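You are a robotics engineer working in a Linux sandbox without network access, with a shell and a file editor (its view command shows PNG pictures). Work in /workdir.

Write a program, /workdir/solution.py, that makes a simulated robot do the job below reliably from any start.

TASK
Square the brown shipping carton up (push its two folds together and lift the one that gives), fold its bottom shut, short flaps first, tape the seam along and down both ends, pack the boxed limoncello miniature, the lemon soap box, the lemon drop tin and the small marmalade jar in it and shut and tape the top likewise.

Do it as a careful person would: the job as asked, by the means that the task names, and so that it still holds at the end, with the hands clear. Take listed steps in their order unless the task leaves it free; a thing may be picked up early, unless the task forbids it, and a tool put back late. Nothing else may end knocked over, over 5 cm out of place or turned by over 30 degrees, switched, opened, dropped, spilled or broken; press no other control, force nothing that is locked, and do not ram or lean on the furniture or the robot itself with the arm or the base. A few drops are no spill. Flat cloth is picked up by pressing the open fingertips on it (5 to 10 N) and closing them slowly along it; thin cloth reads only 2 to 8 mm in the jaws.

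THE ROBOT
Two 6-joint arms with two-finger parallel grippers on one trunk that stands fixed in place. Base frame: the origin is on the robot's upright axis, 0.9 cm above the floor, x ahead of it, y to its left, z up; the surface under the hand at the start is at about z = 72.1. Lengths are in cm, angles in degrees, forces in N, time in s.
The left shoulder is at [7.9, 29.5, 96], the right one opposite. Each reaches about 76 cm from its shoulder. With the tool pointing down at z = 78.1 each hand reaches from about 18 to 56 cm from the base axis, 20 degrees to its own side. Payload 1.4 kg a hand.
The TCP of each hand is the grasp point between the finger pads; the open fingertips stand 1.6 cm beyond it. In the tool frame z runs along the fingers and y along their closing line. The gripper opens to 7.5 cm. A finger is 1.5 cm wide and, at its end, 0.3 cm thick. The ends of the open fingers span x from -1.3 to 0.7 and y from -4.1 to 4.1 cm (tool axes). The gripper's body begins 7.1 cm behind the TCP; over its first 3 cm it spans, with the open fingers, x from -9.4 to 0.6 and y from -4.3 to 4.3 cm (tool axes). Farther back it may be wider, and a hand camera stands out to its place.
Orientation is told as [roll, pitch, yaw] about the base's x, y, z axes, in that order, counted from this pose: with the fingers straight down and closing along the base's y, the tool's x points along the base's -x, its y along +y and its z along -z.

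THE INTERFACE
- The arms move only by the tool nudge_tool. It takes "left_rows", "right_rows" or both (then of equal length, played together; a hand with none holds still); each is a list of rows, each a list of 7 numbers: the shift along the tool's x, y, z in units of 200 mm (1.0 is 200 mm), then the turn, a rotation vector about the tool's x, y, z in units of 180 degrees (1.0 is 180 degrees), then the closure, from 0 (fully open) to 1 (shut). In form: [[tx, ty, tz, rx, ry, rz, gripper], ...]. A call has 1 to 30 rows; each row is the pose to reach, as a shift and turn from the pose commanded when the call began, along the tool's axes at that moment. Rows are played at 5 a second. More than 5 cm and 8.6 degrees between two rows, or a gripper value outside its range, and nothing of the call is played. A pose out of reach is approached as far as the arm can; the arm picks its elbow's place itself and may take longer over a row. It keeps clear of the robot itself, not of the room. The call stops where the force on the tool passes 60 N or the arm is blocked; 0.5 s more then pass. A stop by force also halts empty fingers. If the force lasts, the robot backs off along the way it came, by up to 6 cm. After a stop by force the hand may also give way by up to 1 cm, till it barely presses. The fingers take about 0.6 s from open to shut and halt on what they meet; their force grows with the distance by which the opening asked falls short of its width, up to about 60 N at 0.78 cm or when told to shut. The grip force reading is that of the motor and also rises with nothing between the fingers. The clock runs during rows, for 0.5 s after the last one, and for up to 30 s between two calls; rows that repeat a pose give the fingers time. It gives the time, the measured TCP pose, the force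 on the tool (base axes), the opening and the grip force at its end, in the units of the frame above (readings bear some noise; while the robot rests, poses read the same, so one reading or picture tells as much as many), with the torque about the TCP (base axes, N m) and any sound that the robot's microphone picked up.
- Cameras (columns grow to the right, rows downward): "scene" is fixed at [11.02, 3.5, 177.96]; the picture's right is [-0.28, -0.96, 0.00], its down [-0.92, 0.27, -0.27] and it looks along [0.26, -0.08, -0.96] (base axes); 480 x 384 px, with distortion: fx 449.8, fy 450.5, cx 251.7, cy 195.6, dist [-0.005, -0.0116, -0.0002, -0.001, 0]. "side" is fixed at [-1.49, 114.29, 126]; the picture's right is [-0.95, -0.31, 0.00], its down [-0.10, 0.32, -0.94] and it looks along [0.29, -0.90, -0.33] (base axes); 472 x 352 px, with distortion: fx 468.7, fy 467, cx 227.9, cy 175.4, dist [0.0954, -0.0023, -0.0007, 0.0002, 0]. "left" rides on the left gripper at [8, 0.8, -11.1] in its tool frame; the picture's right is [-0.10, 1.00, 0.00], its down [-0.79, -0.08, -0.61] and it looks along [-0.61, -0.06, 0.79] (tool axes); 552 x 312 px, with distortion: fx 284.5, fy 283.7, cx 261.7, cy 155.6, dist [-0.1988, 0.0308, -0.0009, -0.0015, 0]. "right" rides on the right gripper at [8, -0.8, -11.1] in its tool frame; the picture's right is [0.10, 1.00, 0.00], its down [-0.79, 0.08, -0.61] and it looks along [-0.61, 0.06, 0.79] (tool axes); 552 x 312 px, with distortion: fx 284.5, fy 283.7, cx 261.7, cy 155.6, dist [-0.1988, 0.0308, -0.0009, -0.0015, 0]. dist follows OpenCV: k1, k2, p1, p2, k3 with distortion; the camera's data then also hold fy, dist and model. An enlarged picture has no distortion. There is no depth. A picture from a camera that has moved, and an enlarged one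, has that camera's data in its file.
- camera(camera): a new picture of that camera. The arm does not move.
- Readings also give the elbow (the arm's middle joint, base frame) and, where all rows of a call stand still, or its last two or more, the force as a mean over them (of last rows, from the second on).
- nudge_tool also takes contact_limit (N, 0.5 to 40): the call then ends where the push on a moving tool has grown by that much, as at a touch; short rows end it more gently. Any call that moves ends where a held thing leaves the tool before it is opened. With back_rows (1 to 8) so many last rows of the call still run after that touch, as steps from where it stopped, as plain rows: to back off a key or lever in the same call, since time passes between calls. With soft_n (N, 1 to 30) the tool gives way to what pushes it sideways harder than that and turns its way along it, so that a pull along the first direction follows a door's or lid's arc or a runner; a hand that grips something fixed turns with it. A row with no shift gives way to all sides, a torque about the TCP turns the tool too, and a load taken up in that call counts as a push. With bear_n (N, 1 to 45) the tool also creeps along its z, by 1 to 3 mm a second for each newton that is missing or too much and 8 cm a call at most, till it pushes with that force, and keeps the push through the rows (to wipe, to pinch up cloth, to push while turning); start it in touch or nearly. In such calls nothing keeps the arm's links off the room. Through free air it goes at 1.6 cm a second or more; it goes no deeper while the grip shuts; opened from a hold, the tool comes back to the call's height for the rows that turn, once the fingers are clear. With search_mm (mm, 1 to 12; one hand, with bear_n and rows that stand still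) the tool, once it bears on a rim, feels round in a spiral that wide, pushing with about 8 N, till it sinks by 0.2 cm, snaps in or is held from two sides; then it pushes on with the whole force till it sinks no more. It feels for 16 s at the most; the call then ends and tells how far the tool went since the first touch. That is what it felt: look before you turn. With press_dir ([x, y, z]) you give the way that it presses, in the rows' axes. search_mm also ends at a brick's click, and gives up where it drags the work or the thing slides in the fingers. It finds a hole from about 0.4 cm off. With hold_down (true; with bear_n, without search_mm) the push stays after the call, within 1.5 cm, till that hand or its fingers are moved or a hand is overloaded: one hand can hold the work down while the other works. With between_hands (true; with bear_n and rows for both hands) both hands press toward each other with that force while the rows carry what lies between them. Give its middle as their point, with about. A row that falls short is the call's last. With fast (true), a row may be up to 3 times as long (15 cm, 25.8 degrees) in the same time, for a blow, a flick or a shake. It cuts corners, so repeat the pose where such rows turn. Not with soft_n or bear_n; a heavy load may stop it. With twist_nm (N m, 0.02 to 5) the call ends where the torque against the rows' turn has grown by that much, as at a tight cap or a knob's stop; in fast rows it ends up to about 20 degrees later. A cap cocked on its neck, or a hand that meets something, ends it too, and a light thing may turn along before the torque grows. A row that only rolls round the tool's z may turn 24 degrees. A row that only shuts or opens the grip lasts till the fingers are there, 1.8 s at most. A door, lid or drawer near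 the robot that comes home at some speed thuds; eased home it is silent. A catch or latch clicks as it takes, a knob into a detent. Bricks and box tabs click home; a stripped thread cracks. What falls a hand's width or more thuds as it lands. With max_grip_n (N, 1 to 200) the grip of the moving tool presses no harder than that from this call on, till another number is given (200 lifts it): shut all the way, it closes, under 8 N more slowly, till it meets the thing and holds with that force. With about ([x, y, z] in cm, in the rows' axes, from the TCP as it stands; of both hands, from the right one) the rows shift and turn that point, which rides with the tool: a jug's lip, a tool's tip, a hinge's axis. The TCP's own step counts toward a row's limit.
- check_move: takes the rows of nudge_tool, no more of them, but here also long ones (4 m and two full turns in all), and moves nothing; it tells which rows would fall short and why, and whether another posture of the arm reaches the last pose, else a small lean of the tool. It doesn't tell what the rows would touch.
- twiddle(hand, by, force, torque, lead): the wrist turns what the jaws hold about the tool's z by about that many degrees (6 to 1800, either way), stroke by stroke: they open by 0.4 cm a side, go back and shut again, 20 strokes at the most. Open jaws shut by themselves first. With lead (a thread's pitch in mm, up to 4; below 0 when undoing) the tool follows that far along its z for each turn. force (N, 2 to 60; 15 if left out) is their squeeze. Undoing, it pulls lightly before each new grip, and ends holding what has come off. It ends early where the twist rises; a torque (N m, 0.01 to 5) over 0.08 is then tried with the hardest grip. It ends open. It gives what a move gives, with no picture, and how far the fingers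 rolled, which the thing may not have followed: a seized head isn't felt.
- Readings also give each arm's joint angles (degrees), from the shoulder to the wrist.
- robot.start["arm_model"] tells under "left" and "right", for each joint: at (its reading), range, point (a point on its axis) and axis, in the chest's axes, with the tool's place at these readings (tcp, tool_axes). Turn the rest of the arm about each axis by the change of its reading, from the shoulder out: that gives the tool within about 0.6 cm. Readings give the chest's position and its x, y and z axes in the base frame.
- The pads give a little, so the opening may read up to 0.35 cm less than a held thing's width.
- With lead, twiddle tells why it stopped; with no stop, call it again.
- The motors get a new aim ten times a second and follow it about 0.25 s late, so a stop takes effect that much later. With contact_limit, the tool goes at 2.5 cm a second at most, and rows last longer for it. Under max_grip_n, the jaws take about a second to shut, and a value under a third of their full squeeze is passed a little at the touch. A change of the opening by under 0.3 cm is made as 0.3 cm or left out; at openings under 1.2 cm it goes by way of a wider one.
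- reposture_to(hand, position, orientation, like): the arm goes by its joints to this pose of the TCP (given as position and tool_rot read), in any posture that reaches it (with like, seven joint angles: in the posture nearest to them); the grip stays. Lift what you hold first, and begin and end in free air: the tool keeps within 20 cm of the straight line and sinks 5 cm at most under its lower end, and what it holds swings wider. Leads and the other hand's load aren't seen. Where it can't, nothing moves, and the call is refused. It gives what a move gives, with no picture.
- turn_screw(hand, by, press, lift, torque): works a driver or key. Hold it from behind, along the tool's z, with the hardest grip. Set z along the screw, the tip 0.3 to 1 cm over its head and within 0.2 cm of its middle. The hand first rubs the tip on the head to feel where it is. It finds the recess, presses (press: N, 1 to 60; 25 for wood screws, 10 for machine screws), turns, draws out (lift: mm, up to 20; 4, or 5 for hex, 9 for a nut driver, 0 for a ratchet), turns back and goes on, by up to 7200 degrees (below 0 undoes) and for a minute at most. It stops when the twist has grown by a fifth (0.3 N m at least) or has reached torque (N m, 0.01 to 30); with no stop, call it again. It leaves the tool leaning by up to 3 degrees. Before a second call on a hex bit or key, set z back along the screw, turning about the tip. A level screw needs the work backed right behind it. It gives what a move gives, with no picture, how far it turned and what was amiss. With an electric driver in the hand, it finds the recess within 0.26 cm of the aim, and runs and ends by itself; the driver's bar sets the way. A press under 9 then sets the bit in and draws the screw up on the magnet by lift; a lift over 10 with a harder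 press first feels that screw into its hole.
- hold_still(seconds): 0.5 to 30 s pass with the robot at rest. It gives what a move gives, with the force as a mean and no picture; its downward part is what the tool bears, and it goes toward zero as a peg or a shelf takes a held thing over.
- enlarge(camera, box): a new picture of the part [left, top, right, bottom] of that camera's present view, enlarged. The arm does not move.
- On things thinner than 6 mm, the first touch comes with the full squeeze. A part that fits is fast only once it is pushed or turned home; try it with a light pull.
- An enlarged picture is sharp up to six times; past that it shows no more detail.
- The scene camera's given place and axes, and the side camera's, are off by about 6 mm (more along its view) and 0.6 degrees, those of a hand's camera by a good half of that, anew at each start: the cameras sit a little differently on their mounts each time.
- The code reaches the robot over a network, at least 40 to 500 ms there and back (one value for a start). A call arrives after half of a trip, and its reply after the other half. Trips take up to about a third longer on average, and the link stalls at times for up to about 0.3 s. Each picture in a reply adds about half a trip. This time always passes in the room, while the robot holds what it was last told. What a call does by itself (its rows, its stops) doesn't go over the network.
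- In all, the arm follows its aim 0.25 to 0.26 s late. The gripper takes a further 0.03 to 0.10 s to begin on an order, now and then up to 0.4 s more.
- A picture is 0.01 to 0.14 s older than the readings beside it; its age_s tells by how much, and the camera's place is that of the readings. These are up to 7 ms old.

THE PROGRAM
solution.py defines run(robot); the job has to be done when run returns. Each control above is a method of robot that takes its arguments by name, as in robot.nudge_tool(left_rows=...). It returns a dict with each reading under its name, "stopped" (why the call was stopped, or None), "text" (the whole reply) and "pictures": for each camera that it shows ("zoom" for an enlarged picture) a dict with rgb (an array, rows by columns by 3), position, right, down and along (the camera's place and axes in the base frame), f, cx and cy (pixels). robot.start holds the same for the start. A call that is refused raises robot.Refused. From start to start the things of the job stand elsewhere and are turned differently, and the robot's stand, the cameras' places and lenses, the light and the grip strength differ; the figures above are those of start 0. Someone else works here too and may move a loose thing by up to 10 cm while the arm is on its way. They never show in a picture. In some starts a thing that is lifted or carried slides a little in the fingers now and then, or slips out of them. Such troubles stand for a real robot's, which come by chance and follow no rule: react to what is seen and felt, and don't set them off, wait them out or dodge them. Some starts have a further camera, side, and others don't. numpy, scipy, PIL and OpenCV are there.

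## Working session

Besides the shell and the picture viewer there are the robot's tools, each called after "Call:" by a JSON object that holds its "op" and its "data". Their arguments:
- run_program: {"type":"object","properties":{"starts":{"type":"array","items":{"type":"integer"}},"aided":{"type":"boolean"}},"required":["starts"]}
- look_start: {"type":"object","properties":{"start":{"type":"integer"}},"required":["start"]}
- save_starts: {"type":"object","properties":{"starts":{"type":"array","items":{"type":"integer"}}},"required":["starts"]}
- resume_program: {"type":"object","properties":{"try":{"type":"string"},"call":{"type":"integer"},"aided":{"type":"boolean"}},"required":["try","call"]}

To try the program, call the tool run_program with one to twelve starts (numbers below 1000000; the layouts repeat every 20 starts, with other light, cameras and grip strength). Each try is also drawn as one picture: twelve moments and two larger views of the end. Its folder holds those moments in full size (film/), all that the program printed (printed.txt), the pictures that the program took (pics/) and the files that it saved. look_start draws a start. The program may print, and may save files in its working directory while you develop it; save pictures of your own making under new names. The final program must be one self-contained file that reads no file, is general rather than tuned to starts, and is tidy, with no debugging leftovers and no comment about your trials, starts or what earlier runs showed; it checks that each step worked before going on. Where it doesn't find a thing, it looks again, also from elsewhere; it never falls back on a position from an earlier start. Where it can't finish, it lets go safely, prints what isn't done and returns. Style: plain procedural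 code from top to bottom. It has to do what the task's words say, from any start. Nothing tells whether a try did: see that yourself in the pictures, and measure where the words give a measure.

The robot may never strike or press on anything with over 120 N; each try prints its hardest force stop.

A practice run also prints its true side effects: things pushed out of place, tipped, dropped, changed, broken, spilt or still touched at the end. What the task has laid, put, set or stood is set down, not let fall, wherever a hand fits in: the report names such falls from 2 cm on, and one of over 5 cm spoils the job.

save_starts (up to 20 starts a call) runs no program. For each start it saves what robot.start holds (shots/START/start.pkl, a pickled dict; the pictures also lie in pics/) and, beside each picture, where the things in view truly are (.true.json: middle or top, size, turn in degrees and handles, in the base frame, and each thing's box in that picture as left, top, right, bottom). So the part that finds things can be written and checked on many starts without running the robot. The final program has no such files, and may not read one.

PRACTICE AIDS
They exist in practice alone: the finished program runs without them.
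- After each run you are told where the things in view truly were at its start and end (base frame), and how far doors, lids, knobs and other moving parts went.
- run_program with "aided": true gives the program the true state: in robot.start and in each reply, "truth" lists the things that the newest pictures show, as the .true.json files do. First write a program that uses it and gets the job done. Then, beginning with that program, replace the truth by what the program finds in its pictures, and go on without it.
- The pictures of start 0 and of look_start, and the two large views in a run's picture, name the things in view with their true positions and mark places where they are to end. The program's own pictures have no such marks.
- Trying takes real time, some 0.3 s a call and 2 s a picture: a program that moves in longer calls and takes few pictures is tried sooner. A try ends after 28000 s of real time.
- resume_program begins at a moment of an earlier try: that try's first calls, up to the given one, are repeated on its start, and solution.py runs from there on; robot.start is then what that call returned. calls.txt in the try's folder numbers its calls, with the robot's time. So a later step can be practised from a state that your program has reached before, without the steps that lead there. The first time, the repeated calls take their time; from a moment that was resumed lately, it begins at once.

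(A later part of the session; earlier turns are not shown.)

Call:
{"op": "run_program", "data": {"starts": [142,157,148,155,143,147,149,152,153,154,156,159], "aided": true}}

```text
start 142: the program ran to its end; ended at 1955 s after 768 calls; force stops 0; side effects: none; picture: runs/116_start142/film.png
truly, at the start (base frame, cm): brown shipping carton middle [34.8, -30.1, 72.5], turned -95.0 degrees; boxed limoncello miniature middle [58.3, -7.5, 75.1], turned 59.0 degrees; brown shipping carton inside top [30.3, -29.8, 80.2], turned -95.0 degrees; lemon soap box middle [64.9, -11.8, 74.7], turned 59.0 degrees; lemon drop tin middle [47.7, -5.9, 74.6], turned 56.0 degrees; small marmalade jar middle [52.9, 1.9, 75.1], turned 56.0 degrees; brown shipping carton back wall middle [33.5, -45.1, 73.4], turned to 178.0 degrees (shut 90.0, open 0.0); brown shipping carton back bottom flap middle [24.6, -44.3, 73.4], turned to 0.0 degrees (shut 90.0, open 0.0); brown shipping carton front bottom flap middle [25.9, -29.4, 72.5], turned to 0.0 degrees (shut 90.0, open 0.0); brown shipping carton left wall middle [35.1, -26.6, 73.2], turned to 2.0 degrees (shut 90.0, open 0.0); brown shipping carton left bottom flap middle [26.6, -25.9, 73.2], turned to 0.0 degrees (shut 90.0, open 0.0); brown shipping carton back top flap middle [42.3, -45.8, 73.4], turned to 0.0 degrees (shut 90.0, open 0.0); terracotta tile middle [54.9, 40.3, 72.8], turned 78.0 degrees; brown shipping carton front top flap middle [43.6, -30.9, 72.5], turned to 0.0 degrees (shut 90.0, open 0.0); brown shipping carton left top flap middle [43.5, -27.4, 73.2], turned to 0.0 degrees (shut 90.0, open 0.0); folded blue t-shirt middle [73.6, 35.2, 77.5], turned -102.0 degrees
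truly, at the end (base frame, cm): brown shipping carton middle [32.2, -27.9, 85.0], turned -55.0 degrees; boxed limoncello miniature middle [58.4, -7.2, 75.1], turned 60.0 degrees; brown shipping carton inside top [38.5, -23.5, 89.5], turned -55.0 degrees; lemon soap box middle [65.0, -11.6, 74.7], turned 60.0 degrees; lemon drop tin middle [47.7, -5.8, 74.6], turned 57.0 degrees; small marmalade jar middle [52.8, 2.0, 75.1], turned 57.0 degrees; brown shipping carton front bottom flap middle [34.4, -26.4, 92.8], turned to 45.4 degrees (shut 90.0, open 0.0); brown shipping carton right bottom flap middle [43.0, -29.7, 89.8], turned to 88.7 degrees (shut 90.0, open 0.0); brown shipping carton back bottom flap middle [42.7, -21.4, 92.5], turned to 50.9 degrees (shut 90.0, open 0.0); brown shipping carton left bottom flap middle [34.3, -17.8, 89.8], turned to 88.6 degrees (shut 90.0, open 0.0); brown shipping carton left wall middle [32.3, -14.6, 85.0], turned to 87.4 degrees (shut 90.0, open 0.0); brown shipping carton back wall middle [45.1, -19.7, 85.0], turned to 92.6 degrees (shut 90.0, open 0.0); brown shipping carton front top flap middle [32.2, -27.9, 76.1], turned to 0.1 degrees (shut 90.0, open 0.0)
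truly, parts that move: brown shipping carton back wall turns from 90 (shut) to 0 (open) degrees: 178 at the start, 45 to 178 on the way, 92.6 at the end; brown shipping carton back bottom flap turns from 90 (shut) to 0 (open) degrees: 0 at the start, -2 to 90.3 on the way, 50.9 at the end; brown shipping carton front bottom flap turns from 90 (shut) to 0 (open) degrees: 0 at the start, -1.7 to 86.4 on the way, 45.4 at the end; brown shipping carton left wall turns from 90 (shut) to 0 (open) degrees: 2 at the start, 2 to 135 on the way, 87.4 at the end; brown shipping carton left bottom flap turns from 90 (shut) to 0 (open) degrees: 0 at the start, -0.7 to 157 on the way, 88.6 at the end; brown shipping carton back top flap turns from 90 (shut) to 0 (open) degrees: 0 at the start, -2 to 1.8 on the way, 0.3 at the end; brown shipping carton front top flap turns from 90 (shut) to 0 (open) degrees: 0 at the start, 0 to 4.3 on the way, 0.1 at the end; brown shipping carton left top flap turns from 90 (shut) to 0 (open) degrees: 0 at the start, 0 to 1.4 on the way, 1.3 at the end
Trouble: a hand met something
Trouble: the tape gun cannot be taken
Trouble: the tape gun cannot be taken
Trouble: the tape gun cannot be taken
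Trouble: the tape gun cannot be taken
Trouble: the tape gun cannot be taken
Not done: tape the bottom, pack the goods, fold the top shut, tape the top, put the tape gun back

start 157: the program ran to its end; ended at 2400 s after 1125 calls; force stops 0; side effects: none; picture: runs/116_start157/film.png
truly, at the start (base frame, cm): boxed limoncello miniature middle [29.3, 21.7, 74.9], turned -64.0 degrees; brown shipping carton inside top [33.3, -11.3, 79.9], turned 14.0 degrees; lemon soap box middle [22.0, 18.5, 74.4], turned -64.0 degrees; lemon drop tin middle [36.4, 29.9, 74.4], turned -67.0 degrees; small marmalade jar middle [40.2, 21.2, 74.9], turned -67.0 degrees; brown shipping carton left wall middle [28.8, -7.8, 72.9], turned to 2.0 degrees (shut 90.0, open 0.0); brown shipping carton left top flap middle [26.7, 0.4, 72.9], turned to 0.0 degrees (shut 90.0, open 0.0); brown shipping carton left bottom flap middle [30.9, -16.1, 72.9], turned to 0.0 degrees (shut 90.0, open 0.0); brown shipping carton front top flap middle [30.0, 1.6, 72.3], turned to 0.0 degrees (shut 90.0, open 0.0); brown shipping carton front bottom flap middle [34.4, -15.6, 72.3], turned to 0.0 degrees (shut 90.0, open 0.0); brown shipping carton back wall middle [46.8, -3.3, 73.2], turned to 178.0 degrees (shut 90.0, open 0.0); brown shipping carton back top flap middle [44.6, 5.3, 73.2], turned to 0.0 degrees (shut 90.0, open 0.0); brown shipping carton back bottom flap middle [49.0, -11.9, 73.2], turned to 0.0 degrees (shut 90.0, open 0.0); brown shipping carton right top flap middle [48.1, 5.8, 72.5], turned to -0.0 degrees (shut 90.0, open 0.0); order board middle [31.0, 22.4, 72.5], turned -67.0 degrees; carton leaflet middle [75.0, -14.5, 85.3], turned -80.0 degrees
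truly, at the end (base frame, cm): brown shipping carton middle [54.5, -5.8, 77.3], turned -40.0 degrees; boxed limoncello miniature middle [51.7, -6.2, 74.8], turned -40.0 degrees; brown shipping carton inside top [49.6, -11.7, 72.9], turned -40.0 degrees; lemon soap box middle [44.4, -9.4, 74.4], turned -40.0 degrees; lemon drop tin middle [45.6, -9.9, 77.5], turned -7.0 degrees; small marmalade jar middle [50.1, -13.5, 74.6], turned -25.0 degrees
truly, parts that move: brown shipping carton left wall turns from 90 (shut) to 0 (open) degrees: 2 at the start, 2 to 135 on the way, 88.7 at the end; brown shipping carton left top flap turns from 90 (shut) to 0 (open) degrees: 0 at the start, -54.8 to 108.3 on the way, 89.9 at the end; brown shipping carton left bottom flap turns from 90 (shut) to 0 (open) degrees: 0 at the start, -0.2 to 155.5 on the way, 89.7 at the end; brown shipping carton front top flap turns from 90 (shut) to 0 (open) degrees: 0 at the start, -1.5 to 90.3 on the way, 90.2 at the end; brown shipping carton front bottom flap turns from 90 (shut) to 0 (open) degrees: 0 at the start, -2.4 to 90.3 on the way, 90 at the end; brown shipping carton back wall turns from 90 (shut) to 0 (open) degrees: 178 at the start, 45 to 178 on the way, 91.3 at the end; brown shipping carton back top flap turns from 90 (shut) to 0 (open) degrees: 0 at the start, -2.2 to 90.3 on the way, 90.2 at the end; brown shipping carton back bottom flap turns from 90 (shut) to 0 (open) degrees: 0 at the start, -2.2 to 90.3 on the way, 90 at the end
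[ WARN:0@2681.500] global loadsave.cpp:1063 imwrite_ Unsupported depth image for selected encoder is fallbacked to CV_8U.
Trouble: a thing slipped out of the right hand
The carton is packed, and taped at both ends.

start 148: the program ran to its end; ended at 2749 s after 1166 calls; force stops 0; side effects: none; picture: runs/116_start148/film.png
truly, at the start (base frame, cm): boxed limoncello miniature middle [41.7, 19.4, 75.3], turned 72.0 degrees; brown shipping carton inside top [29.7, -14.3, 80.4], turned -13.0 degrees; lemon soap box middle [49.7, 16.3, 74.9], turned 72.0 degrees; lemon drop tin middle [30.0, 19.0, 74.7], turned 69.0 degrees; small marmalade jar middle [33.4, 27.6, 75.6], turned 69.0 degrees; brown shipping carton back bottom flap middle [43.3, -22.0, 73.7], turned to 0.0 degrees (shut 90.0, open 0.0); brown shipping carton front bottom flap middle [28.7, -18.6, 72.7], turned to 0.0 degrees (shut 90.0, open 0.0); brown shipping carton back wall middle [45.4, -13.3, 73.7], turned to 178.0 degrees (shut 90.0, open 0.0); brown shipping carton left bottom flap middle [25.4, -17.4, 73.4], turned to 0.0 degrees (shut 90.0, open 0.0); brown shipping carton left wall middle [27.3, -9.1, 73.4], turned to 2.0 degrees (shut 90.0, open 0.0); order board middle [39.8, 20.2, 73.0], turned 69.0 degrees; brown shipping carton back top flap middle [47.4, -4.7, 73.7], turned to 0.0 degrees (shut 90.0, open 0.0); brown shipping carton front top flap middle [32.8, -1.3, 72.7], turned to 0.0 degrees (shut 90.0, open 0.0); brown shipping carton left top flap middle [29.3, -0.9, 73.4], turned to 0.0 degrees (shut 90.0, open 0.0); brown shipping carton right top flap middle [50.7, -5.9, 73.0], turned to -0.0 degrees (shut 90.0, open 0.0); blue tape gun middle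 [36.6, -50.2, 75.5], turned -15.0 degrees
truly, at the end (base frame, cm): brown shipping carton middle [53.8, -6.4, 77.8], turned -42.0 degrees; boxed limoncello miniature middle [50.5, -7.0, 75.3], turned 143.0 degrees; brown shipping carton inside top [48.6, -12.1, 73.3], turned -42.0 degrees; lemon soap box middle [43.6, -9.2, 74.9], turned 137.0 degrees; lemon drop tin middle [44.7, -10.1, 77.8], turned 137.0 degrees; small marmalade jar middle [48.7, -13.9, 75.3], turned -37.0 degrees
truly, parts that move: brown shipping carton back bottom flap turns from 90 (shut) to 0 (open) degrees: 0 at the start, -7.3 to 90.3 on the way, 90 at the end; brown shipping carton front bottom flap turns from 90 (shut) to 0 (open) degrees: 0 at the start, -6.9 to 90.3 on the way, 90 at the end; brown shipping carton back wall turns from 90 (shut) to 0 (open) degrees: 178 at the start, 45 to 178 on the way, 91.8 at the end; brown shipping carton left bottom flap turns from 90 (shut) to 0 (open) degrees: 0 at the start, -0.5 to 159.6 on the way, 89.7 at the end; brown shipping carton left wall turns from 90 (shut) to 0 (open) degrees: 2 at the start, 2 to 135 on the way, 88.2 at the end; brown shipping carton back top flap turns from 90 (shut) to 0 (open) degrees: 0 at the start, -2 to 90.3 on the way, 90.3 at the end; brown shipping carton front top flap turns from 90 (shut) to 0 (open) degrees: 0 at the start, -3.3 to 90.3 on the way, 90.3 at the end; brown shipping carton left top flap turns from 90 (shut) to 0 (open) degrees: 0 at the start, -58.3 to 108.4 on the way, 90 at the end
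[ WARN:0@2877.119] global loadsave.cpp:1063 imwrite_ Unsupported depth image for selected encoder is fallbacked to CV_8U.
The carton is packed, and taped at both ends.

start 155: the program ran to its end; ended at 2023 s after 945 calls; force stops 0; side effects: none; picture: runs/116_start155/film.png
truly, at the start (base frame, cm): brown shipping carton middle [49.6, -11.7, 72.2], turned -96.0 degrees; boxed limoncello miniature middle [62.2, 21.3, 74.7], turned 172.0 degrees; brown shipping carton inside top [45.1, -11.2, 79.9], turned -96.0 degrees; lemon soap box middle [63.9, 29.9, 74.3], turned 172.0 degrees; lemon drop tin middle [64.5, 9.8, 74.2], turned 169.0 degrees; small marmalade jar middle [55.7, 11.5, 74.8], turned 169.0 degrees; brown shipping carton front bottom flap middle [40.7, -10.8, 72.2], turned to 0.0 degrees (shut 90.0, open 0.0); brown shipping carton left bottom flap middle [41.5, -7.3, 72.8], turned to 0.0 degrees (shut 90.0, open 0.0); brown shipping carton back bottom flap middle [39.2, -25.7, 73.1], turned to 0.0 degrees (shut 90.0, open 0.0); brown shipping carton left wall middle [49.9, -8.2, 72.8], turned to 2.0 degrees (shut 90.0, open 0.0); brown shipping carton back wall middle [48.0, -26.6, 73.1], turned to 178.0 degrees (shut 90.0, open 0.0); terracotta tile middle [45.8, 64.3, 72.5], turned -88.0 degrees; brown shipping carton left top flap middle [58.4, -9.1, 72.8], turned to 0.0 degrees (shut 90.0, open 0.0); brown shipping carton front top flap middle [58.4, -12.6, 72.2], turned to 0.0 degrees (shut 90.0, open 0.0); brown shipping carton back top flap middle [56.9, -27.5, 73.1], turned to 0.0 degrees (shut 90.0, open 0.0)
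truly, at the end (base frame, cm): brown shipping carton middle [50.8, -26.5, 77.2], turned -80.0 degrees; boxed limoncello miniature middle [47.9, -24.9, 74.7], turned -76.0 degrees; brown shipping carton inside top [43.2, -27.7, 72.8], turned -80.0 degrees; lemon soap box middle [41.2, -22.9, 74.3], turned -80.0 degrees; lemon drop tin middle [79.8, -19.2, 74.9], turned 25.0 degrees; small marmalade jar middle [42.3, -29.5, 74.6], turned 43.0 degrees; brown shipping carton back top flap middle [35.7, -29.7, 86.1], turned to -0.8 degrees (shut 90.0, open 0.0); brown shipping carton right top flap middle [45.5, -40.8, 85.3], turned to -27.0 degrees (shut 90.0, open 0.0); brown shipping carton front top flap middle [50.7, -26.5, 86.1], turned to 0.6 degrees (shut 90.0, open 0.0); brown shipping carton back wall middle [35.7, -29.7, 77.2], turned to 92.5 degrees (shut 90.0, open 0.0); brown shipping carton left top flap middle [41.0, -15.3, 85.3], turned to -27.9 degrees (shut 90.0, open 0.0)
truly, parts that move: brown shipping carton front bottom flap turns from 90 (shut) to 0 (open) degrees: 0 at the start, -1.5 to 90.3 on the way, 90.1 at the end; brown shipping carton left bottom flap turns from 90 (shut) to 0 (open) degrees: 0 at the start, -0.4 to 157.3 on the way, 89.8 at the end; brown shipping carton back bottom flap turns from 90 (shut) to 0 (open) degrees: 0 at the start, -2 to 90.3 on the way, 90.1 at the end; brown shipping carton left wall turns from 90 (shut) to 0 (open) degrees: 2 at the start, 2 to 135 on the way, 87.5 at the end; brown shipping carton back wall turns from 90 (shut) to 0 (open) degrees: 178 at the start, 45 to 178 on the way, 92.5 at the end; brown shipping carton left top flap turns from 90 (shut) to 0 (open) degrees: 0 at the start,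 -54.7 to 0 on the way, -27.9 at the end; brown shipping carton front top flap turns from 90 (shut) to 0 (open) degrees: 0 at the start, -1.4 to 5.4 on the way, 0.6 at the end; brown shipping carton back top flap turns from 90 (shut) to 0 (open) degrees: 0 at the start, -2.2 to 1.7 on the way, -0.8 at the end
[ WARN:0@1998.215] global loadsave.cpp:1063 imwrite_ Unsupported depth image for selected encoder is fallbacked to CV_8U.
Trouble: the tin is not to be seen
Trouble: the tin is not to be seen
Trouble: the tin is not to be seen
Trouble: the tin is not to be seen
Trouble: the tin is not to be seen
Not done: pack the goods, fold the top shut, tape the top, put the tape gun back

start 143: the program ran to its end; ended at 2163 s after 1143 calls; force stops 0; side effects: order mini broken; picture: runs/116_start143/film.png
truly, at the start (base frame, cm): brown shipping carton middle [37.4, -17.9, 73.1], turned -74.0 degrees; boxed limoncello miniature middle [49.3, 16.1, 75.5], turned -150.0 degrees; brown shipping carton inside top [33.1, -19.1, 80.7], turned -74.0 degrees; lemon soap box middle [45.3, 24.0, 75.1], turned -150.0 degrees; lemon drop tin middle [58.5, 8.6, 75.2], turned -153.0 degrees; small marmalade jar middle [50.0, 4.2, 75.7], turned -153.0 degrees; brown shipping carton back wall middle [41.5, -32.3, 74.0], turned to 178.0 degrees (shut 90.0, open 0.0); brown shipping carton back bottom flap middle [33.0, -34.7, 74.0], turned to 0.0 degrees (shut 90.0, open 0.0); brown shipping carton left wall middle [36.4, -14.5, 73.7], turned to 2.0 degrees (shut 90.0, open 0.0); brown shipping carton front bottom flap middle [28.8, -20.3, 73.1], turned to 0.0 degrees (shut 90.0, open 0.0); terracotta tile middle [41.5, 59.3, 73.3], turned -94.0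 degrees; brown shipping carton back top flap middle [50.0, -29.8, 74.0], turned to 0.0 degrees (shut 90.0, open 0.0); brown shipping carton left bottom flap middle [28.2, -16.8, 73.7], turned to 0.0 degrees (shut 90.0, open 0.0); brown shipping carton front top flap middle [45.9, -15.4, 73.1], turned to 0.0 degrees (shut 90.0, open 0.0); brown shipping carton left top flap middle [44.6, -12.1, 73.7], turned to 0.0 degrees (shut 90.0, open 0.0); brown shipping carton right top flap middle [50.6, -33.3, 73.3], turned to -0.0 degrees (shut 90.0, open 0.0)
truly, at the end (base frame, cm): brown shipping carton middle [53.0, -9.4, 78.1], turned -44.0 degrees; boxed limoncello miniature middle [49.4, -10.4, 75.3], turned 139.0 degrees; brown shipping carton inside top [47.7, -15.0, 73.7], turned -44.0 degrees; lemon soap box middle [43.0, -12.4, 75.0], turned 135.0 degrees; lemon drop tin middle [43.3, -12.5, 77.9], turned -151.0 degrees; small marmalade jar middle [47.6, -17.0, 75.4], turned -176.0 degrees
truly, parts that move: brown shipping carton back wall turns from 90 (shut) to 0 (open) degrees: 178 at the start, 45 to 178 on the way, 91 at the end; brown shipping carton back bottom flap turns from 90 (shut) to 0 (open) degrees: 0 at the start, -4.5 to 90.3 on the way, 90 at the end; brown shipping carton left wall turns from 90 (shut) to 0 (open) degrees: 2 at the start, 2 to 135 on the way, 89 at the end; brown shipping carton front bottom flap turns from 90 (shut) to 0 (open) degrees: 0 at the start, -4.3 to 90.3 on the way, 90 at the end; brown shipping carton back top flap turns from 90 (shut) to 0 (open) degrees: 0 at the start, -5.5 to 90.3 on the way, 90.2 at the end; brown shipping carton left bottom flap turns from 90 (shut) to 0 (open) degrees: 0 at the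 start, 0 to 156.2 on the way, 89.7 at the end; brown shipping carton front top flap turns from 90 (shut) to 0 (open) degrees: 0 at the start, -1.8 to 90.3 on the way, 90.3 at the end; brown shipping carton left top flap turns from 90 (shut) to 0 (open) degrees: 0 at the start, -54.3 to 108.9 on the way, 90 at the end
[ WARN:0@2172.812] global loadsave.cpp:1063 imwrite_ Unsupported depth image for selected encoder is fallbacked to CV_8U.
The carton is packed, and taped at both ends.

start 147: the program ran to its end; ended at 1661 s after 673 calls; force stops 0; side effects: none; picture: runs/116_start147/film.png
truly, at the start (base frame, cm): brown shipping carton middle [44.1, -1.3, 73.7], turned -75.0 degrees; boxed limoncello miniature middle [42.2, 30.9, 76.2], turned 155.0 degrees; brown shipping carton inside top [39.8, -2.5, 81.4], turned -75.0 degrees; lemon soap box middle [46.1, 38.3, 75.8], turned 155.0 degrees; lemon drop tin middle [41.4, 19.6, 75.7], turned 152.0 degrees; small marmalade jar middle [33.2, 23.9, 76.3], turned 152.0 degrees; brown shipping carton left bottom flap middle [35.0, -0.1, 74.4], turned to 0.0 degrees (shut 90.0, open 0.0); brown shipping carton front bottom flap middle [35.5, -3.6, 73.7], turned to 0.0 degrees (shut 90.0, open 0.0); brown shipping carton back bottom flap middle [39.4, -18.1, 74.6], turned to 0.0 degrees (shut 90.0, open 0.0); brown shipping carton left wall middle [43.2, 2.0, 74.4], turned to 2.0 degrees (shut 90.0, open 0.0); terracotta tile middle [25.2, 72.2, 74.0], turned -75.0 degrees; brown shipping carton back wall middle [48.0, -15.8, 74.6], turned to 178.0 degrees (shut 90.0, open 0.0); brown shipping carton left top flap middle [51.4, 4.2, 74.4], turned to 0.0 degrees (shut 90.0, open 0.0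); order board middle [41.2, 29.1, 73.9], turned 152.0 degrees; brown shipping carton front top flap middle [52.7, 1.0, 73.7], turned to 0.0 degrees (shut 90.0, open 0.0); folded blue t-shirt middle [44.2, 76.2, 78.7], turned -75.0 degrees
truly, at the end (base frame, cm): brown shipping carton middle [45.2, -14.0, 86.2], turned -37.0 degrees; boxed limoncello miniature middle [42.2, 30.9, 76.2], turned 155.0 degrees; brown shipping carton inside top [49.8, -7.9, 90.7], turned -37.0 degrees; lemon soap box middle [46.1, 38.3, 75.8], turned 155.0 degrees; lemon drop tin middle [41.4, 19.6, 75.7], turned 152.0 degrees; small marmalade jar middle [33.2, 23.9, 76.3], turned 152.0 degrees; brown shipping carton front bottom flap middle [46.9, -11.7, 93.8], turned to 47.7 degrees (shut 90.0, open 0.0)
truly, parts that move: brown shipping carton left bottom flap turns from 90 (shut) to 0 (open) degrees: 0 at the start, -0.5 to 157.2 on the way, 88.7 at the end; brown shipping carton front bottom flap turns from 90 (shut) to 0 (open) degrees: 0 at the start, -1.4 to 89.5 on the way, 47.7 at the end; brown shipping carton back bottom flap turns from 90 (shut) to 0 (open) degrees: 0 at the start, -2.5 to 89.9 on the way, 49.7 at the end; brown shipping carton left wall turns from 90 (shut) to 0 (open) degrees: 2 at the start, 2 to 135 on the way, 87.4 at the end; brown shipping carton back wall turns from 90 (shut) to 0 (open) degrees: 178 at the start, 45 to 178 on the way, 92.6 at the end; brown shipping carton left top flap turns from 90 (shut) to 0 (open) degrees: 0 at the start, 0 to 0 on the way, 0 at the end; brown shipping carton front top flap turns from 90 (shut) to 0 (open) degrees: 0 at the start, -0.3 to 2.6 on the way, 1.2 at the end; brown shipping carton back top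 flap turns from 90 (shut) to 0 (open) degrees: 0 at the start, 0 to 0.8 on the way, 0.7 at the end
Trouble: the tape gun cannot be taken
Trouble: the tape gun cannot be taken
Trouble: the tape gun cannot be taken
Trouble: the tape gun cannot be taken
Trouble: the tape gun cannot be taken
Not done: tape the bottom, pack the goods, fold the top shut, tape the top, put the tape gun back

start 149: the program ran to its end; ended at 2560 s after 1178 calls; force stops 1, the hardest at 60 N; side effects: order mini broken; picture: runs/116_start149/film.png
truly, at the start (base frame, cm): brown shipping carton middle [28.3, -11.6, 72.2], turned -11.0 degrees; boxed limoncello miniature middle [40.3, 16.9, 74.7], turned -107.0 degrees; brown shipping carton inside top [27.4, -15.9, 79.9], turned -11.0 degrees; lemon soap box middle [31.9, 20.0, 74.3], turned -107.0 degrees; lemon drop tin middle [52.3, 17.7, 74.4], turned -110.0 degrees; small marmalade jar middle [48.9, 8.5, 75.0], turned -110.0 degrees; brown shipping carton back wall middle [43.0, -14.5, 73.1], turned to 178.0 degrees (shut 90.0, open 0.0); brown shipping carton back bottom flap middle [41.3, -23.2, 73.1], turned to 0.0 degrees (shut 90.0, open 0.0); brown shipping carton back top flap middle [44.7, -5.8, 73.1], turned to 0.0 degrees (shut 90.0, open 0.0); brown shipping carton left wall middle [24.9, -10.9, 72.9], turned to 2.0 degrees (shut 90.0, open 0.0); brown shipping carton front bottom flap middle [26.6, -20.3, 72.2], turned to 0.0 degrees (shut 90.0, open 0.0); brown shipping carton front top flap middle [30.0, -2.9, 72.2], turned to 0.0 degrees (shut 90.0, open 0.0); brown shipping carton right top flap middle [48.1, -6.8, 72.5], turned to -0.0 degrees (shut 90.0, open 0.0); brown shipping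 carton left bottom flap middle [23.2, -19.2, 72.9], turned to 0.0 degrees (shut 90.0, open 0.0); brown shipping carton left top flap middle [26.5, -2.6, 72.9], turned to 0.0 degrees (shut 90.0, open 0.0); terracotta tile middle [38.5, 60.7, 72.5], turned -95.0 degrees
truly, at the end (base frame, cm): brown shipping carton middle [49.0, -9.1, 77.3], turned -45.0 degrees; boxed limoncello miniature middle [45.8, -9.6, 74.5], turned -44.0 degrees; brown shipping carton inside top [43.6, -14.5, 72.8], turned -45.0 degrees; lemon soap box middle [38.8, -11.6, 74.2], turned 135.0 degrees; lemon drop tin middle [39.3, -11.9, 77.2], turned 137.0 degrees; small marmalade jar middle [44.4, -16.4, 74.8], turned 92.0 degrees; brown shipping carton back top flap middle [41.3, -17.6, 82.3], turned to 90.3 degrees (shut 90.0, open 0.0)
truly, parts that move: brown shipping carton back wall turns from 90 (shut) to 0 (open) degrees: 178 at the start, 45 to 178 on the way, 92.4 at the end; brown shipping carton back bottom flap turns from 90 (shut) to 0 (open) degrees: 0 at the start, -2.4 to 90.3 on the way, 90 at the end; brown shipping carton back top flap turns from 90 (shut) to 0 (open) degrees: 0 at the start, -2.2 to 90.3 on the way, 90.3 at the end; brown shipping carton left wall turns from 90 (shut) to 0 (open) degrees: 2 at the start, 2 to 135 on the way, 87.6 at the end; brown shipping carton front bottom flap turns from 90 (shut) to 0 (open) degrees: 0 at the start, -2.2 to 90.3 on the way, 90 at the end; brown shipping carton front top flap turns from 90 (shut) to 0 (open) degrees: 0 at the start, -1.6 to 90.3 on the way, 90.3 at the end; brown shipping carton right top flap turns from 90 (shut) to 0 (open) degrees: -0 at the start, -51.8 to 160.1 on the way, 90 at the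 end; brown shipping carton left bottom flap turns from 90 (shut) to 0 (open) degrees: 0 at the start, -0.9 to 159 on the way, 89.7 at the end
[ WARN:0@2988.028] global loadsave.cpp:1063 imwrite_ Unsupported depth image for selected encoder is fallbacked to CV_8U.
Trouble: a hand met something
The carton is packed, and taped at both ends.

start 152: the program ran to its end; ended at 1956 s after 950 calls; force stops 0; side effects: none; picture: runs/116_start152/film.png
truly, at the start (base frame, cm): brown shipping carton middle [25.0, -27.7, 72.8], turned -126.0 degrees; boxed limoncello miniature middle [42.7, -0.6, 75.3], turned -60.0 degrees; brown shipping carton inside top [21.4, -25.1, 80.5], turned -126.0 degrees; lemon soap box middle [35.2, -4.4, 74.9], turned -60.0 degrees; lemon drop tin middle [49.9, 7.9, 74.9], turned -63.0 degrees; small marmalade jar middle [53.9, 0.1, 75.5], turned -63.0 degrees; terracotta tile middle [41.7, 44.4, 73.1], turned -103.0 degrees; folded blue t-shirt middle [60.4, 39.1, 77.8], turned -103.0 degrees; folded blue t-shirt middle [60.4, 38.6, 75.7], turned -102.0 degrees; brown shipping carton left top flap middle [34.0, -29.8, 73.5], turned to 0.0 degrees (shut 90.0, open 0.0); brown shipping carton front top flap middle [32.2, -32.8, 72.8], turned to 0.0 degrees (shut 90.0, open 0.0); brown shipping carton left wall middle [27.1, -24.8, 73.5], turned to 2.0 degrees (shut 90.0, open 0.0); folded blue t-shirt middle [60.4, 39.2, 73.7], turned -105.0 degrees; brown shipping carton back top flap middle [23.5, -45.0, 73.8], turned to 0.0 degrees (shut 90.0, open 0.0); brown shipping carton back wall middle [16.3, -39.9, 73.8], turned to 178.0 degrees (shut 90.0, open 0.0); brown shipping carton left bottom flap middle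 [20.2, -19.9, 73.5], turned to 0.0 degrees (shut 90.0, open 0.0)
truly, at the end (base frame, cm): brown shipping carton middle [51.6, -21.3, 77.9], turned -52.0 degrees; boxed limoncello miniature middle [48.1, -21.3, 75.2], turned 135.0 degrees; brown shipping carton inside top [45.6, -26.0, 73.4], turned -52.0 degrees; lemon soap box middle [41.3, -22.9, 74.9], turned 128.0 degrees; lemon drop tin middle [42.0, -23.4, 77.8], turned 9.0 degrees; small marmalade jar middle [45.5, -28.5, 75.3], turned 122.0 degrees; brown shipping carton back top flap middle [42.8, -28.7, 83.0], turned to 90.3 degrees (shut 90.0, open 0.0); brown shipping carton right top flap middle [50.2, -32.0, 82.6], turned to 90.0 degrees (shut 90.0, open 0.0); brown shipping carton left top flap middle [41.2, -20.3, 82.6], turned to 90.0 degrees (shut 90.0, open 0.0); brown shipping carton back wall middle [39.8, -31.0, 77.9], turned to 91.2 degrees (shut 90.0, open 0.0)
truly, parts that move: brown shipping carton left top flap turns from 90 (shut) to 0 (open) degrees: 0 at the start, -53.3 to 107.5 on the way, 90 at the end; brown shipping carton front top flap turns from 90 (shut) to 0 (open) degrees: 0 at the start, -1.7 to 90.3 on the way, 90.3 at the end; brown shipping carton left wall turns from 90 (shut) to 0 (open) degrees: 2 at the start, 2 to 135 on the way, 88.8 at the end; brown shipping carton back top flap turns from 90 (shut) to 0 (open) degrees: 0 at the start, -2.2 to 90.3 on the way, 90.3 at the end; brown shipping carton back wall turns from 90 (shut) to 0 (open) degrees: 178 at the start, 45 to 178 on the way, 91.2 at the end; brown shipping carton left bottom flap turns from 90 (shut) to 0 (open) degrees: 0 at the start, -0.8 to 153.4 on the way, 89.7 at the end; brown shipping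 carton front bottom flap turns from 90 (shut) to 0 (open) degrees: 0 at the start, -2.4 to 90.3 on the way, 90 at the end; brown shipping carton back bottom flap turns from 90 (shut) to 0 (open) degrees: 0 at the start, -2.6 to 90.3 on the way, 90 at the end
[ WARN:0@2512.805] global loadsave.cpp:1063 imwrite_ Unsupported depth image for selected encoder is fallbacked to CV_8U.
The carton is packed, and taped at both ends.

start 153: the program ran to its end; ended at 2115 s after 997 calls; force stops 0; side effects: none; picture: runs/116_start153/film.png
truly, at the start (base frame, cm): brown shipping carton middle [38.7, -27.6, 72.3], turned -112.0 degrees; boxed limoncello miniature middle [48.2, 4.4, 74.9], turned 155.0 degrees; brown shipping carton inside top [34.5, -26.0, 80.0], turned -112.0 degrees; lemon soap box middle [52.0, 11.6, 74.5], turned 155.0 degrees; lemon drop tin middle [47.8, -6.7, 74.4], turned 152.0 degrees; small marmalade jar middle [39.1, -2.1, 74.9], turned 152.0 degrees; brown shipping carton back wall middle [33.1, -41.5, 73.2], turned to 178.0 degrees (shut 90.0, open 0.0); brown shipping carton back top flap middle [41.4, -44.8, 73.2], turned to 0.0 degrees (shut 90.0, open 0.0); terracotta tile middle [37.2, 49.5, 72.6], turned -91.0 degrees; brown shipping carton back bottom flap middle [24.9, -38.2, 73.2], turned to 0.0 degrees (shut 90.0, open 0.0); brown shipping carton front top flap middle [46.9, -30.9, 72.3], turned to 0.0 degrees (shut 90.0, open 0.0); brown shipping carton left wall middle [40.0, -24.3, 73.0], turned to 2.0 degrees (shut 90.0, open 0.0); folded blue t-shirt middle [56.7, 48.3, 77.3], turned -90.0 degrees; brown shipping carton left top flap middle [47.8, -27.5, 73.0], turned to 0.0 degrees (shut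 90.0, open 0.0); folded blue t-shirt middle [56.7, 47.8, 75.2], turned -89.0 degrees; brown shipping carton front bottom flap middle [30.4, -24.3, 72.3], turned to 0.0 degrees (shut 90.0, open 0.0)
truly, at the end (base frame, cm): brown shipping carton middle [40.6, -17.7, 77.4], turned -55.0 degrees; boxed limoncello miniature middle [37.5, -17.7, 74.8], turned -52.0 degrees; brown shipping carton inside top [34.3, -22.2, 72.9], turned -55.0 degrees; lemon soap box middle [30.0, -18.3, 74.4], turned -56.0 degrees; lemon drop tin middle [30.6, -18.7, 77.4], turned -24.0 degrees; small marmalade jar middle [34.3, -24.2, 74.6], turned 82.0 degrees; brown shipping carton back top flap middle [31.4, -24.7, 82.4], turned to 90.3 degrees (shut 90.0, open 0.0); brown shipping carton right top flap middle [38.6, -28.4, 82.1], turned to 90.0 degrees (shut 90.0, open 0.0); brown shipping carton front top flap middle [37.5, -20.0, 82.4], turned to 90.3 degrees (shut 90.0, open 0.0); brown shipping carton back wall middle [28.3, -27.0, 77.4], turned to 91.4 degrees (shut 90.0, open 0.0); brown shipping carton left top flap middle [30.2, -16.3, 82.1], turned to 90.0 degrees (shut 90.0, open 0.0); brown shipping carton right wall middle [40.9, -31.5, 77.4], turned to 88.6 degrees (shut 90.0, open 0.0)
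truly, parts that move: brown shipping carton back wall turns from 90 (shut) to 0 (open) degrees: 178 at the start, 45 to 178 on the way, 91.4 at the end; brown shipping carton back top flap turns from 90 (shut) to 0 (open) degrees: 0 at the start, -2.3 to 90.3 on the way, 90.3 at the end; brown shipping carton back bottom flap turns from 90 (shut) to 0 (open) degrees: 0 at the start, -4.5 to 90.3 on the way, 90 at the end; brown shipping carton front top flap turns from 90 (shut) to 0 (open) degrees: 0 at the start, -2.7 to 90.3 on the way, 90.3 at the end; brown shipping carton left wall turns from 90 (shut) to 0 (open) degrees: 2 at the start, 2 to 135 on the way, 88.6 at the end; brown shipping carton left top flap turns from 90 (shut) to 0 (open) degrees: 0 at the start, -60.1 to 113.4 on the way, 90 at the end; brown shipping carton front bottom flap turns from 90 (shut) to 0 (open) degrees: 0 at the start, -4.8 to 90.3 on the way, 90 at the end; brown shipping carton left bottom flap turns from 90 (shut) to 0 (open) degrees: 0 at the start, 0 to 156.6 on the way, 89.7 at the end
[ WARN:0@2271.473] global loadsave.cpp:1063 imwrite_ Unsupported depth image for selected encoder is fallbacked to CV_8U.
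The carton is packed, and taped at both ends.

start 154: the program ran to its end; ended at 2478 s after 1061 calls; force stops 0; side effects: none; picture: runs/116_start154/film.png
truly, at the start (base frame, cm): brown shipping carton middle [39.8, -17.6, 73.2], turned -66.0 degrees; boxed limoncello miniature middle [44.1, 11.1, 75.9], turned 61.0 degrees; brown shipping carton inside top [35.7, -19.5, 80.9], turned -66.0 degrees; lemon soap box middle [51.5, 6.4, 75.4], turned 61.0 degrees; lemon drop tin middle [32.4, 13.0, 75.4], turned 58.0 degrees; small marmalade jar middle [37.3, 20.8, 75.9], turned 58.0 degrees; brown shipping carton left bottom flap middle [30.6, -17.9, 73.8], turned to 0.0 degrees (shut 90.0, open 0.0); brown shipping carton front bottom flap middle [31.7, -21.3, 73.2], turned to 0.0 degrees (shut 90.0, open 0.0); brown shipping carton left wall middle [38.3, -14.4, 73.8], turned to 2.0 degrees (shut 90.0, open 0.0); brown shipping carton back bottom flap middle [37.8, -35.0, 74.1], turned to 0.0 degrees (shut 90.0, open 0.0); brown shipping carton back wall middle [45.9, -31.3, 74.1], turned to 178.0 degrees (shut 90.0, open 0.0); brown shipping carton left top flap middle [46.1, -10.9, 73.8], turned to 0.0 degrees (shut 90.0, open 0.0); brown shipping carton front top flap middle [47.9, -14.0, 73.2], turned to 0.0 degrees (shut 90.0, open 0.0); order board middle [42.3, 12.2, 73.4], turned 58.0 degrees; brown shipping carton back top flap middle [54.0, -27.6, 74.1], turned to 0.0 degrees (shut 90.0, open 0.0); blue tape gun middle [38.1, -61.6, 75.9], turned -6.0 degrees
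truly, at the end (base frame, cm): brown shipping carton middle [53.3, -12.0, 78.3], turned -46.0 degrees; boxed limoncello miniature middle [50.3, -12.1, 75.7], turned 134.0 degrees; brown shipping carton inside top [47.8, -17.3, 73.8], turned -46.0 degrees; lemon soap box middle [43.0, -14.5, 75.3], turned 133.0 degrees; lemon drop tin middle [43.7, -14.6, 78.4], turned 74.0 degrees; small marmalade jar middle [47.8, -19.2, 75.4], turned 22.0 degrees; brown shipping carton back top flap middle [45.4, -20.5, 83.3], turned to 90.3 degrees (shut 90.0, open 0.0)
truly, parts that move: brown shipping carton left bottom flap turns from 90 (shut) to 0 (open) degrees: 0 at the start, -0.6 to 158.1 on the way, 89.7 at the end; brown shipping carton front bottom flap turns from 90 (shut) to 0 (open) degrees: 0 at the start, -3.8 to 90.3 on the way, 90 at the end; brown shipping carton left wall turns from 90 (shut) to 0 (open) degrees: 2 at the start, 2 to 135 on the way, 87.5 at the end; brown shipping carton back bottom flap turns from 90 (shut) to 0 (open) degrees: 0 at the start, -4.1 to 90.3 on the way, 90 at the end; brown shipping carton back wall turns from 90 (shut) to 0 (open) degrees: 178 at the start, 45 to 178 on the way, 92.5 at the end; brown shipping carton left top flap turns from 90 (shut) to 0 (open) degrees: 0 at the start, -48.3 to 108.5 on the way, 90 at the end; brown shipping carton front top flap turns from 90 (shut) to 0 (open) degrees: 0 at the start, -1.4 to 90.3 on the way, 90.3 at the end; brown shipping carton back top flap turns from 90 (shut) to 0 (open) degrees: 0 at the start, -7 to 90.3 on the way, 90.3 at the end
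[ WARN:0@2045.033] global loadsave.cpp:1063 imwrite_ Unsupported depth image for selected encoder is fallbacked to CV_8U.
Trouble: a thing slipped out of the right hand
The carton is packed, and taped at both ends.

start 156: the program ran to its end; ended at 2046 s after 1045 calls; force stops 0; side effects: none; picture: runs/116_start156/film.png
truly, at the start (base frame, cm): brown shipping carton middle [39.3, -18.8, 73.0], turned -67.0 degrees; boxed limoncello miniature middle [45.1, 11.9, 75.6], turned -35.0 degrees; brown shipping carton inside top [35.2, -20.5, 80.7], turned -67.0 degrees; lemon soap box middle [39.9, 5.1, 75.1], turned -35.0 degrees; lemon drop tin middle [47.8, 23.3, 75.2], turned -38.0 degrees; small marmalade jar middle [55.4, 17.4, 75.8], turned -38.0 degrees; terracotta tile middle [38.3, 55.7, 73.3], turned -87.0 degrees; brown shipping carton left bottom flap middle [30.1, -18.9, 73.7], turned to 0.0 degrees (shut 90.0, open 0.0); brown shipping carton left wall middle [37.9, -15.5, 73.7], turned to 2.0 degrees (shut 90.0, open 0.0); brown shipping carton front bottom flap middle [31.1, -22.3, 73.0], turned to 0.0 degrees (shut 90.0, open 0.0); folded blue t-shirt middle [57.8, 55.7, 78.0], turned -87.0 degrees; folded blue t-shirt middle [57.9, 55.2, 75.9], turned -86.0 degrees; brown shipping carton left top flap middle [45.7, -12.2, 73.7], turned to 0.0 degrees (shut 90.0, open 0.0); folded blue t-shirt middle [57.7, 55.9, 73.9], turned -88.0 degrees; brown shipping carton front top flap middle [47.4, -15.3, 73.0], turned to 0.0 degrees (shut 90.0, open 0.0); brown shipping carton back bottom flap middle [37.0, -36.0, 73.9], turned to 0.0 degrees (shut 90.0, open 0.0)
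truly, at the end (base frame, cm): brown shipping carton middle [52.6, -14.1, 78.1], turned -46.0 degrees; boxed limoncello miniature middle [49.6, -14.6, 75.5], turned -42.0 degrees; brown shipping carton inside top [47.1, -19.4, 73.6], turned -46.0 degrees; lemon soap box middle [42.5, -16.5, 75.1], turned 132.0 degrees; lemon drop tin middle [43.1, -16.5, 78.2], turned -78.0 degrees; small marmalade jar middle [47.3, -21.4, 75.5], turned -61.0 degrees; brown shipping carton back top flap middle [44.6, -22.4, 83.1], turned to 90.3 degrees (shut 90.0, open 0.0)
truly, parts that move: brown shipping carton left bottom flap turns from 90 (shut) to 0 (open) degrees: 0 at the start, -0.2 to 154.1 on the way, 89.7 at the end; brown shipping carton left wall turns from 90 (shut) to 0 (open) degrees: 2 at the start, 2 to 135 on the way, 88 at the end; brown shipping carton front bottom flap turns from 90 (shut) to 0 (open) degrees: 0 at the start, -2.1 to 90.3 on the way, 90 at the end; brown shipping carton left top flap turns from 90 (shut) to 0 (open) degrees: 0 at the start, -61.9 to 109.5 on the way, 90 at the end; brown shipping carton front top flap turns from 90 (shut) to 0 (open) degrees: 0 at the start, -1.4 to 90.3 on the way, 90.3 at the end; brown shipping carton back bottom flap turns from 90 (shut) to 0 (open) degrees: 0 at the start, -1.9 to 90.3 on the way, 90 at the end; brown shipping carton back wall turns from 90 (shut) to 0 (open) degrees: 178 at the start, 45 to 178 on the way, 92 at the end; brown shipping carton back top flap turns from 90 (shut) to 0 (open) degrees: 0 at the start, -2.4 to 90.3 on the way, 90.3 at the end
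[ WARN:0@2306.379] global loadsave.cpp:1063 imwrite_ Unsupported depth image for selected encoder is fallbacked to CV_8U.
The carton is packed, and taped at both ends.

start 159: the program ran to its end; ended at 2493 s after 1373 calls; force stops 0; side effects: none; picture: runs/116_start159/film.png
truly, at the start (base frame, cm): brown shipping carton middle [39.6, -8.4, 72.7], turned -61.0 degrees; boxed limoncello miniature middle [43.8, 19.7, 75.1], turned 126.0 degrees; brown shipping carton inside top [35.7, -10.5, 80.4], turned -61.0 degrees; lemon soap box middle [51.0, 24.4, 74.7], turned 126.0 degrees; lemon drop tin middle [37.7, 9.7, 74.9], turned 123.0 degrees; small marmalade jar middle [32.2, 18.1, 75.4], turned 123.0 degrees; brown shipping carton left bottom flap middle [30.4, -9.4, 73.3], turned to 0.0 degrees (shut 90.0, open 0.0); brown shipping carton front bottom flap middle [31.8, -12.7, 72.7], turned to 0.0 degrees (shut 90.0, open 0.0); brown shipping carton left wall middle [37.9, -5.3, 73.3], turned to 2.0 degrees (shut 90.0, open 0.0); brown shipping carton left top flap middle [45.3, -1.2, 73.3], turned to 0.0 degrees (shut 90.0, open 0.0); brown shipping carton front top flap middle [47.3, -4.1, 72.7], turned to 0.0 degrees (shut 90.0, open 0.0); brown shipping carton back bottom flap middle [39.0, -25.8, 73.6], turned to 0.0 degrees (shut 90.0, open 0.0); brown shipping carton back wall middle [46.8, -21.5, 73.6], turned to 178.0 degrees (shut 90.0, open 0.0); folded blue t-shirt middle [19.4, 67.2, 77.7], turned -60.0 degrees; folded blue t-shirt middle [19.8, 66.8, 75.6], turned -58.0 degrees; brown shipping carton back top flap middle [54.6, -17.2, 73.6], turned to 0.0 degrees (shut 90.0, open 0.0)
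truly, at the end (base frame, cm): brown shipping carton middle [54.3, -5.5, 77.7], turned -39.0 degrees; boxed limoncello miniature middle [50.7, -6.2, 75.0], turned 145.0 degrees; brown shipping carton inside top [49.4, -11.5, 73.3], turned -39.0 degrees; lemon soap box middle [45.0, -9.3, 74.6], turned 144.0 degrees; lemon drop tin middle [45.1, -9.4, 77.7], turned -49.0 degrees; small marmalade jar middle [49.6, -14.1, 75.2], turned -16.0 degrees
truly, parts that move: brown shipping carton left bottom flap turns from 90 (shut) to 0 (open) degrees: 0 at the start, -0.3 to 154.4 on the way, 89.7 at the end; brown shipping carton front bottom flap turns from 90 (shut) to 0 (open) degrees: 0 at the start, -2.4 to 90.3 on the way, 90 at the end; brown shipping carton left wall turns from 90 (shut) to 0 (open) degrees: 2 at the start, 2 to 135 on the way, 89.9 at the end; brown shipping carton left top flap turns from 90 (shut) to 0 (open) degrees: 0 at the start, -49.3 to 108 on the way, 90 at the end; brown shipping carton front top flap turns from 90 (shut) to 0 (open) degrees: 0 at the start, -2.3 to 90.3 on the way, 90.3 at the end; brown shipping carton back bottom flap turns from 90 (shut) to 0 (open) degrees: 0 at the start, -2.7 to 90.3 on the way, 90 at the end; brown shipping carton back wall turns from 90 (shut) to 0 (open) degrees: 178 at the start, 45 to 178 on the way, 90.1 at the end; brown shipping carton back top flap turns from 90 (shut) to 0 (open) degrees: 0 at the start, -5.9 to 90.3 on the way, 90.3 at the end
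[ WARN:0@2693.041] global loadsave.cpp:1063 imwrite_ Unsupported depth image for selected encoder is fallbacked to CV_8U.
Trouble: the tape does not hold the bottom shut
Trouble: the tape does not hold the top shut
The carton is packed, and taped at both ends.
```

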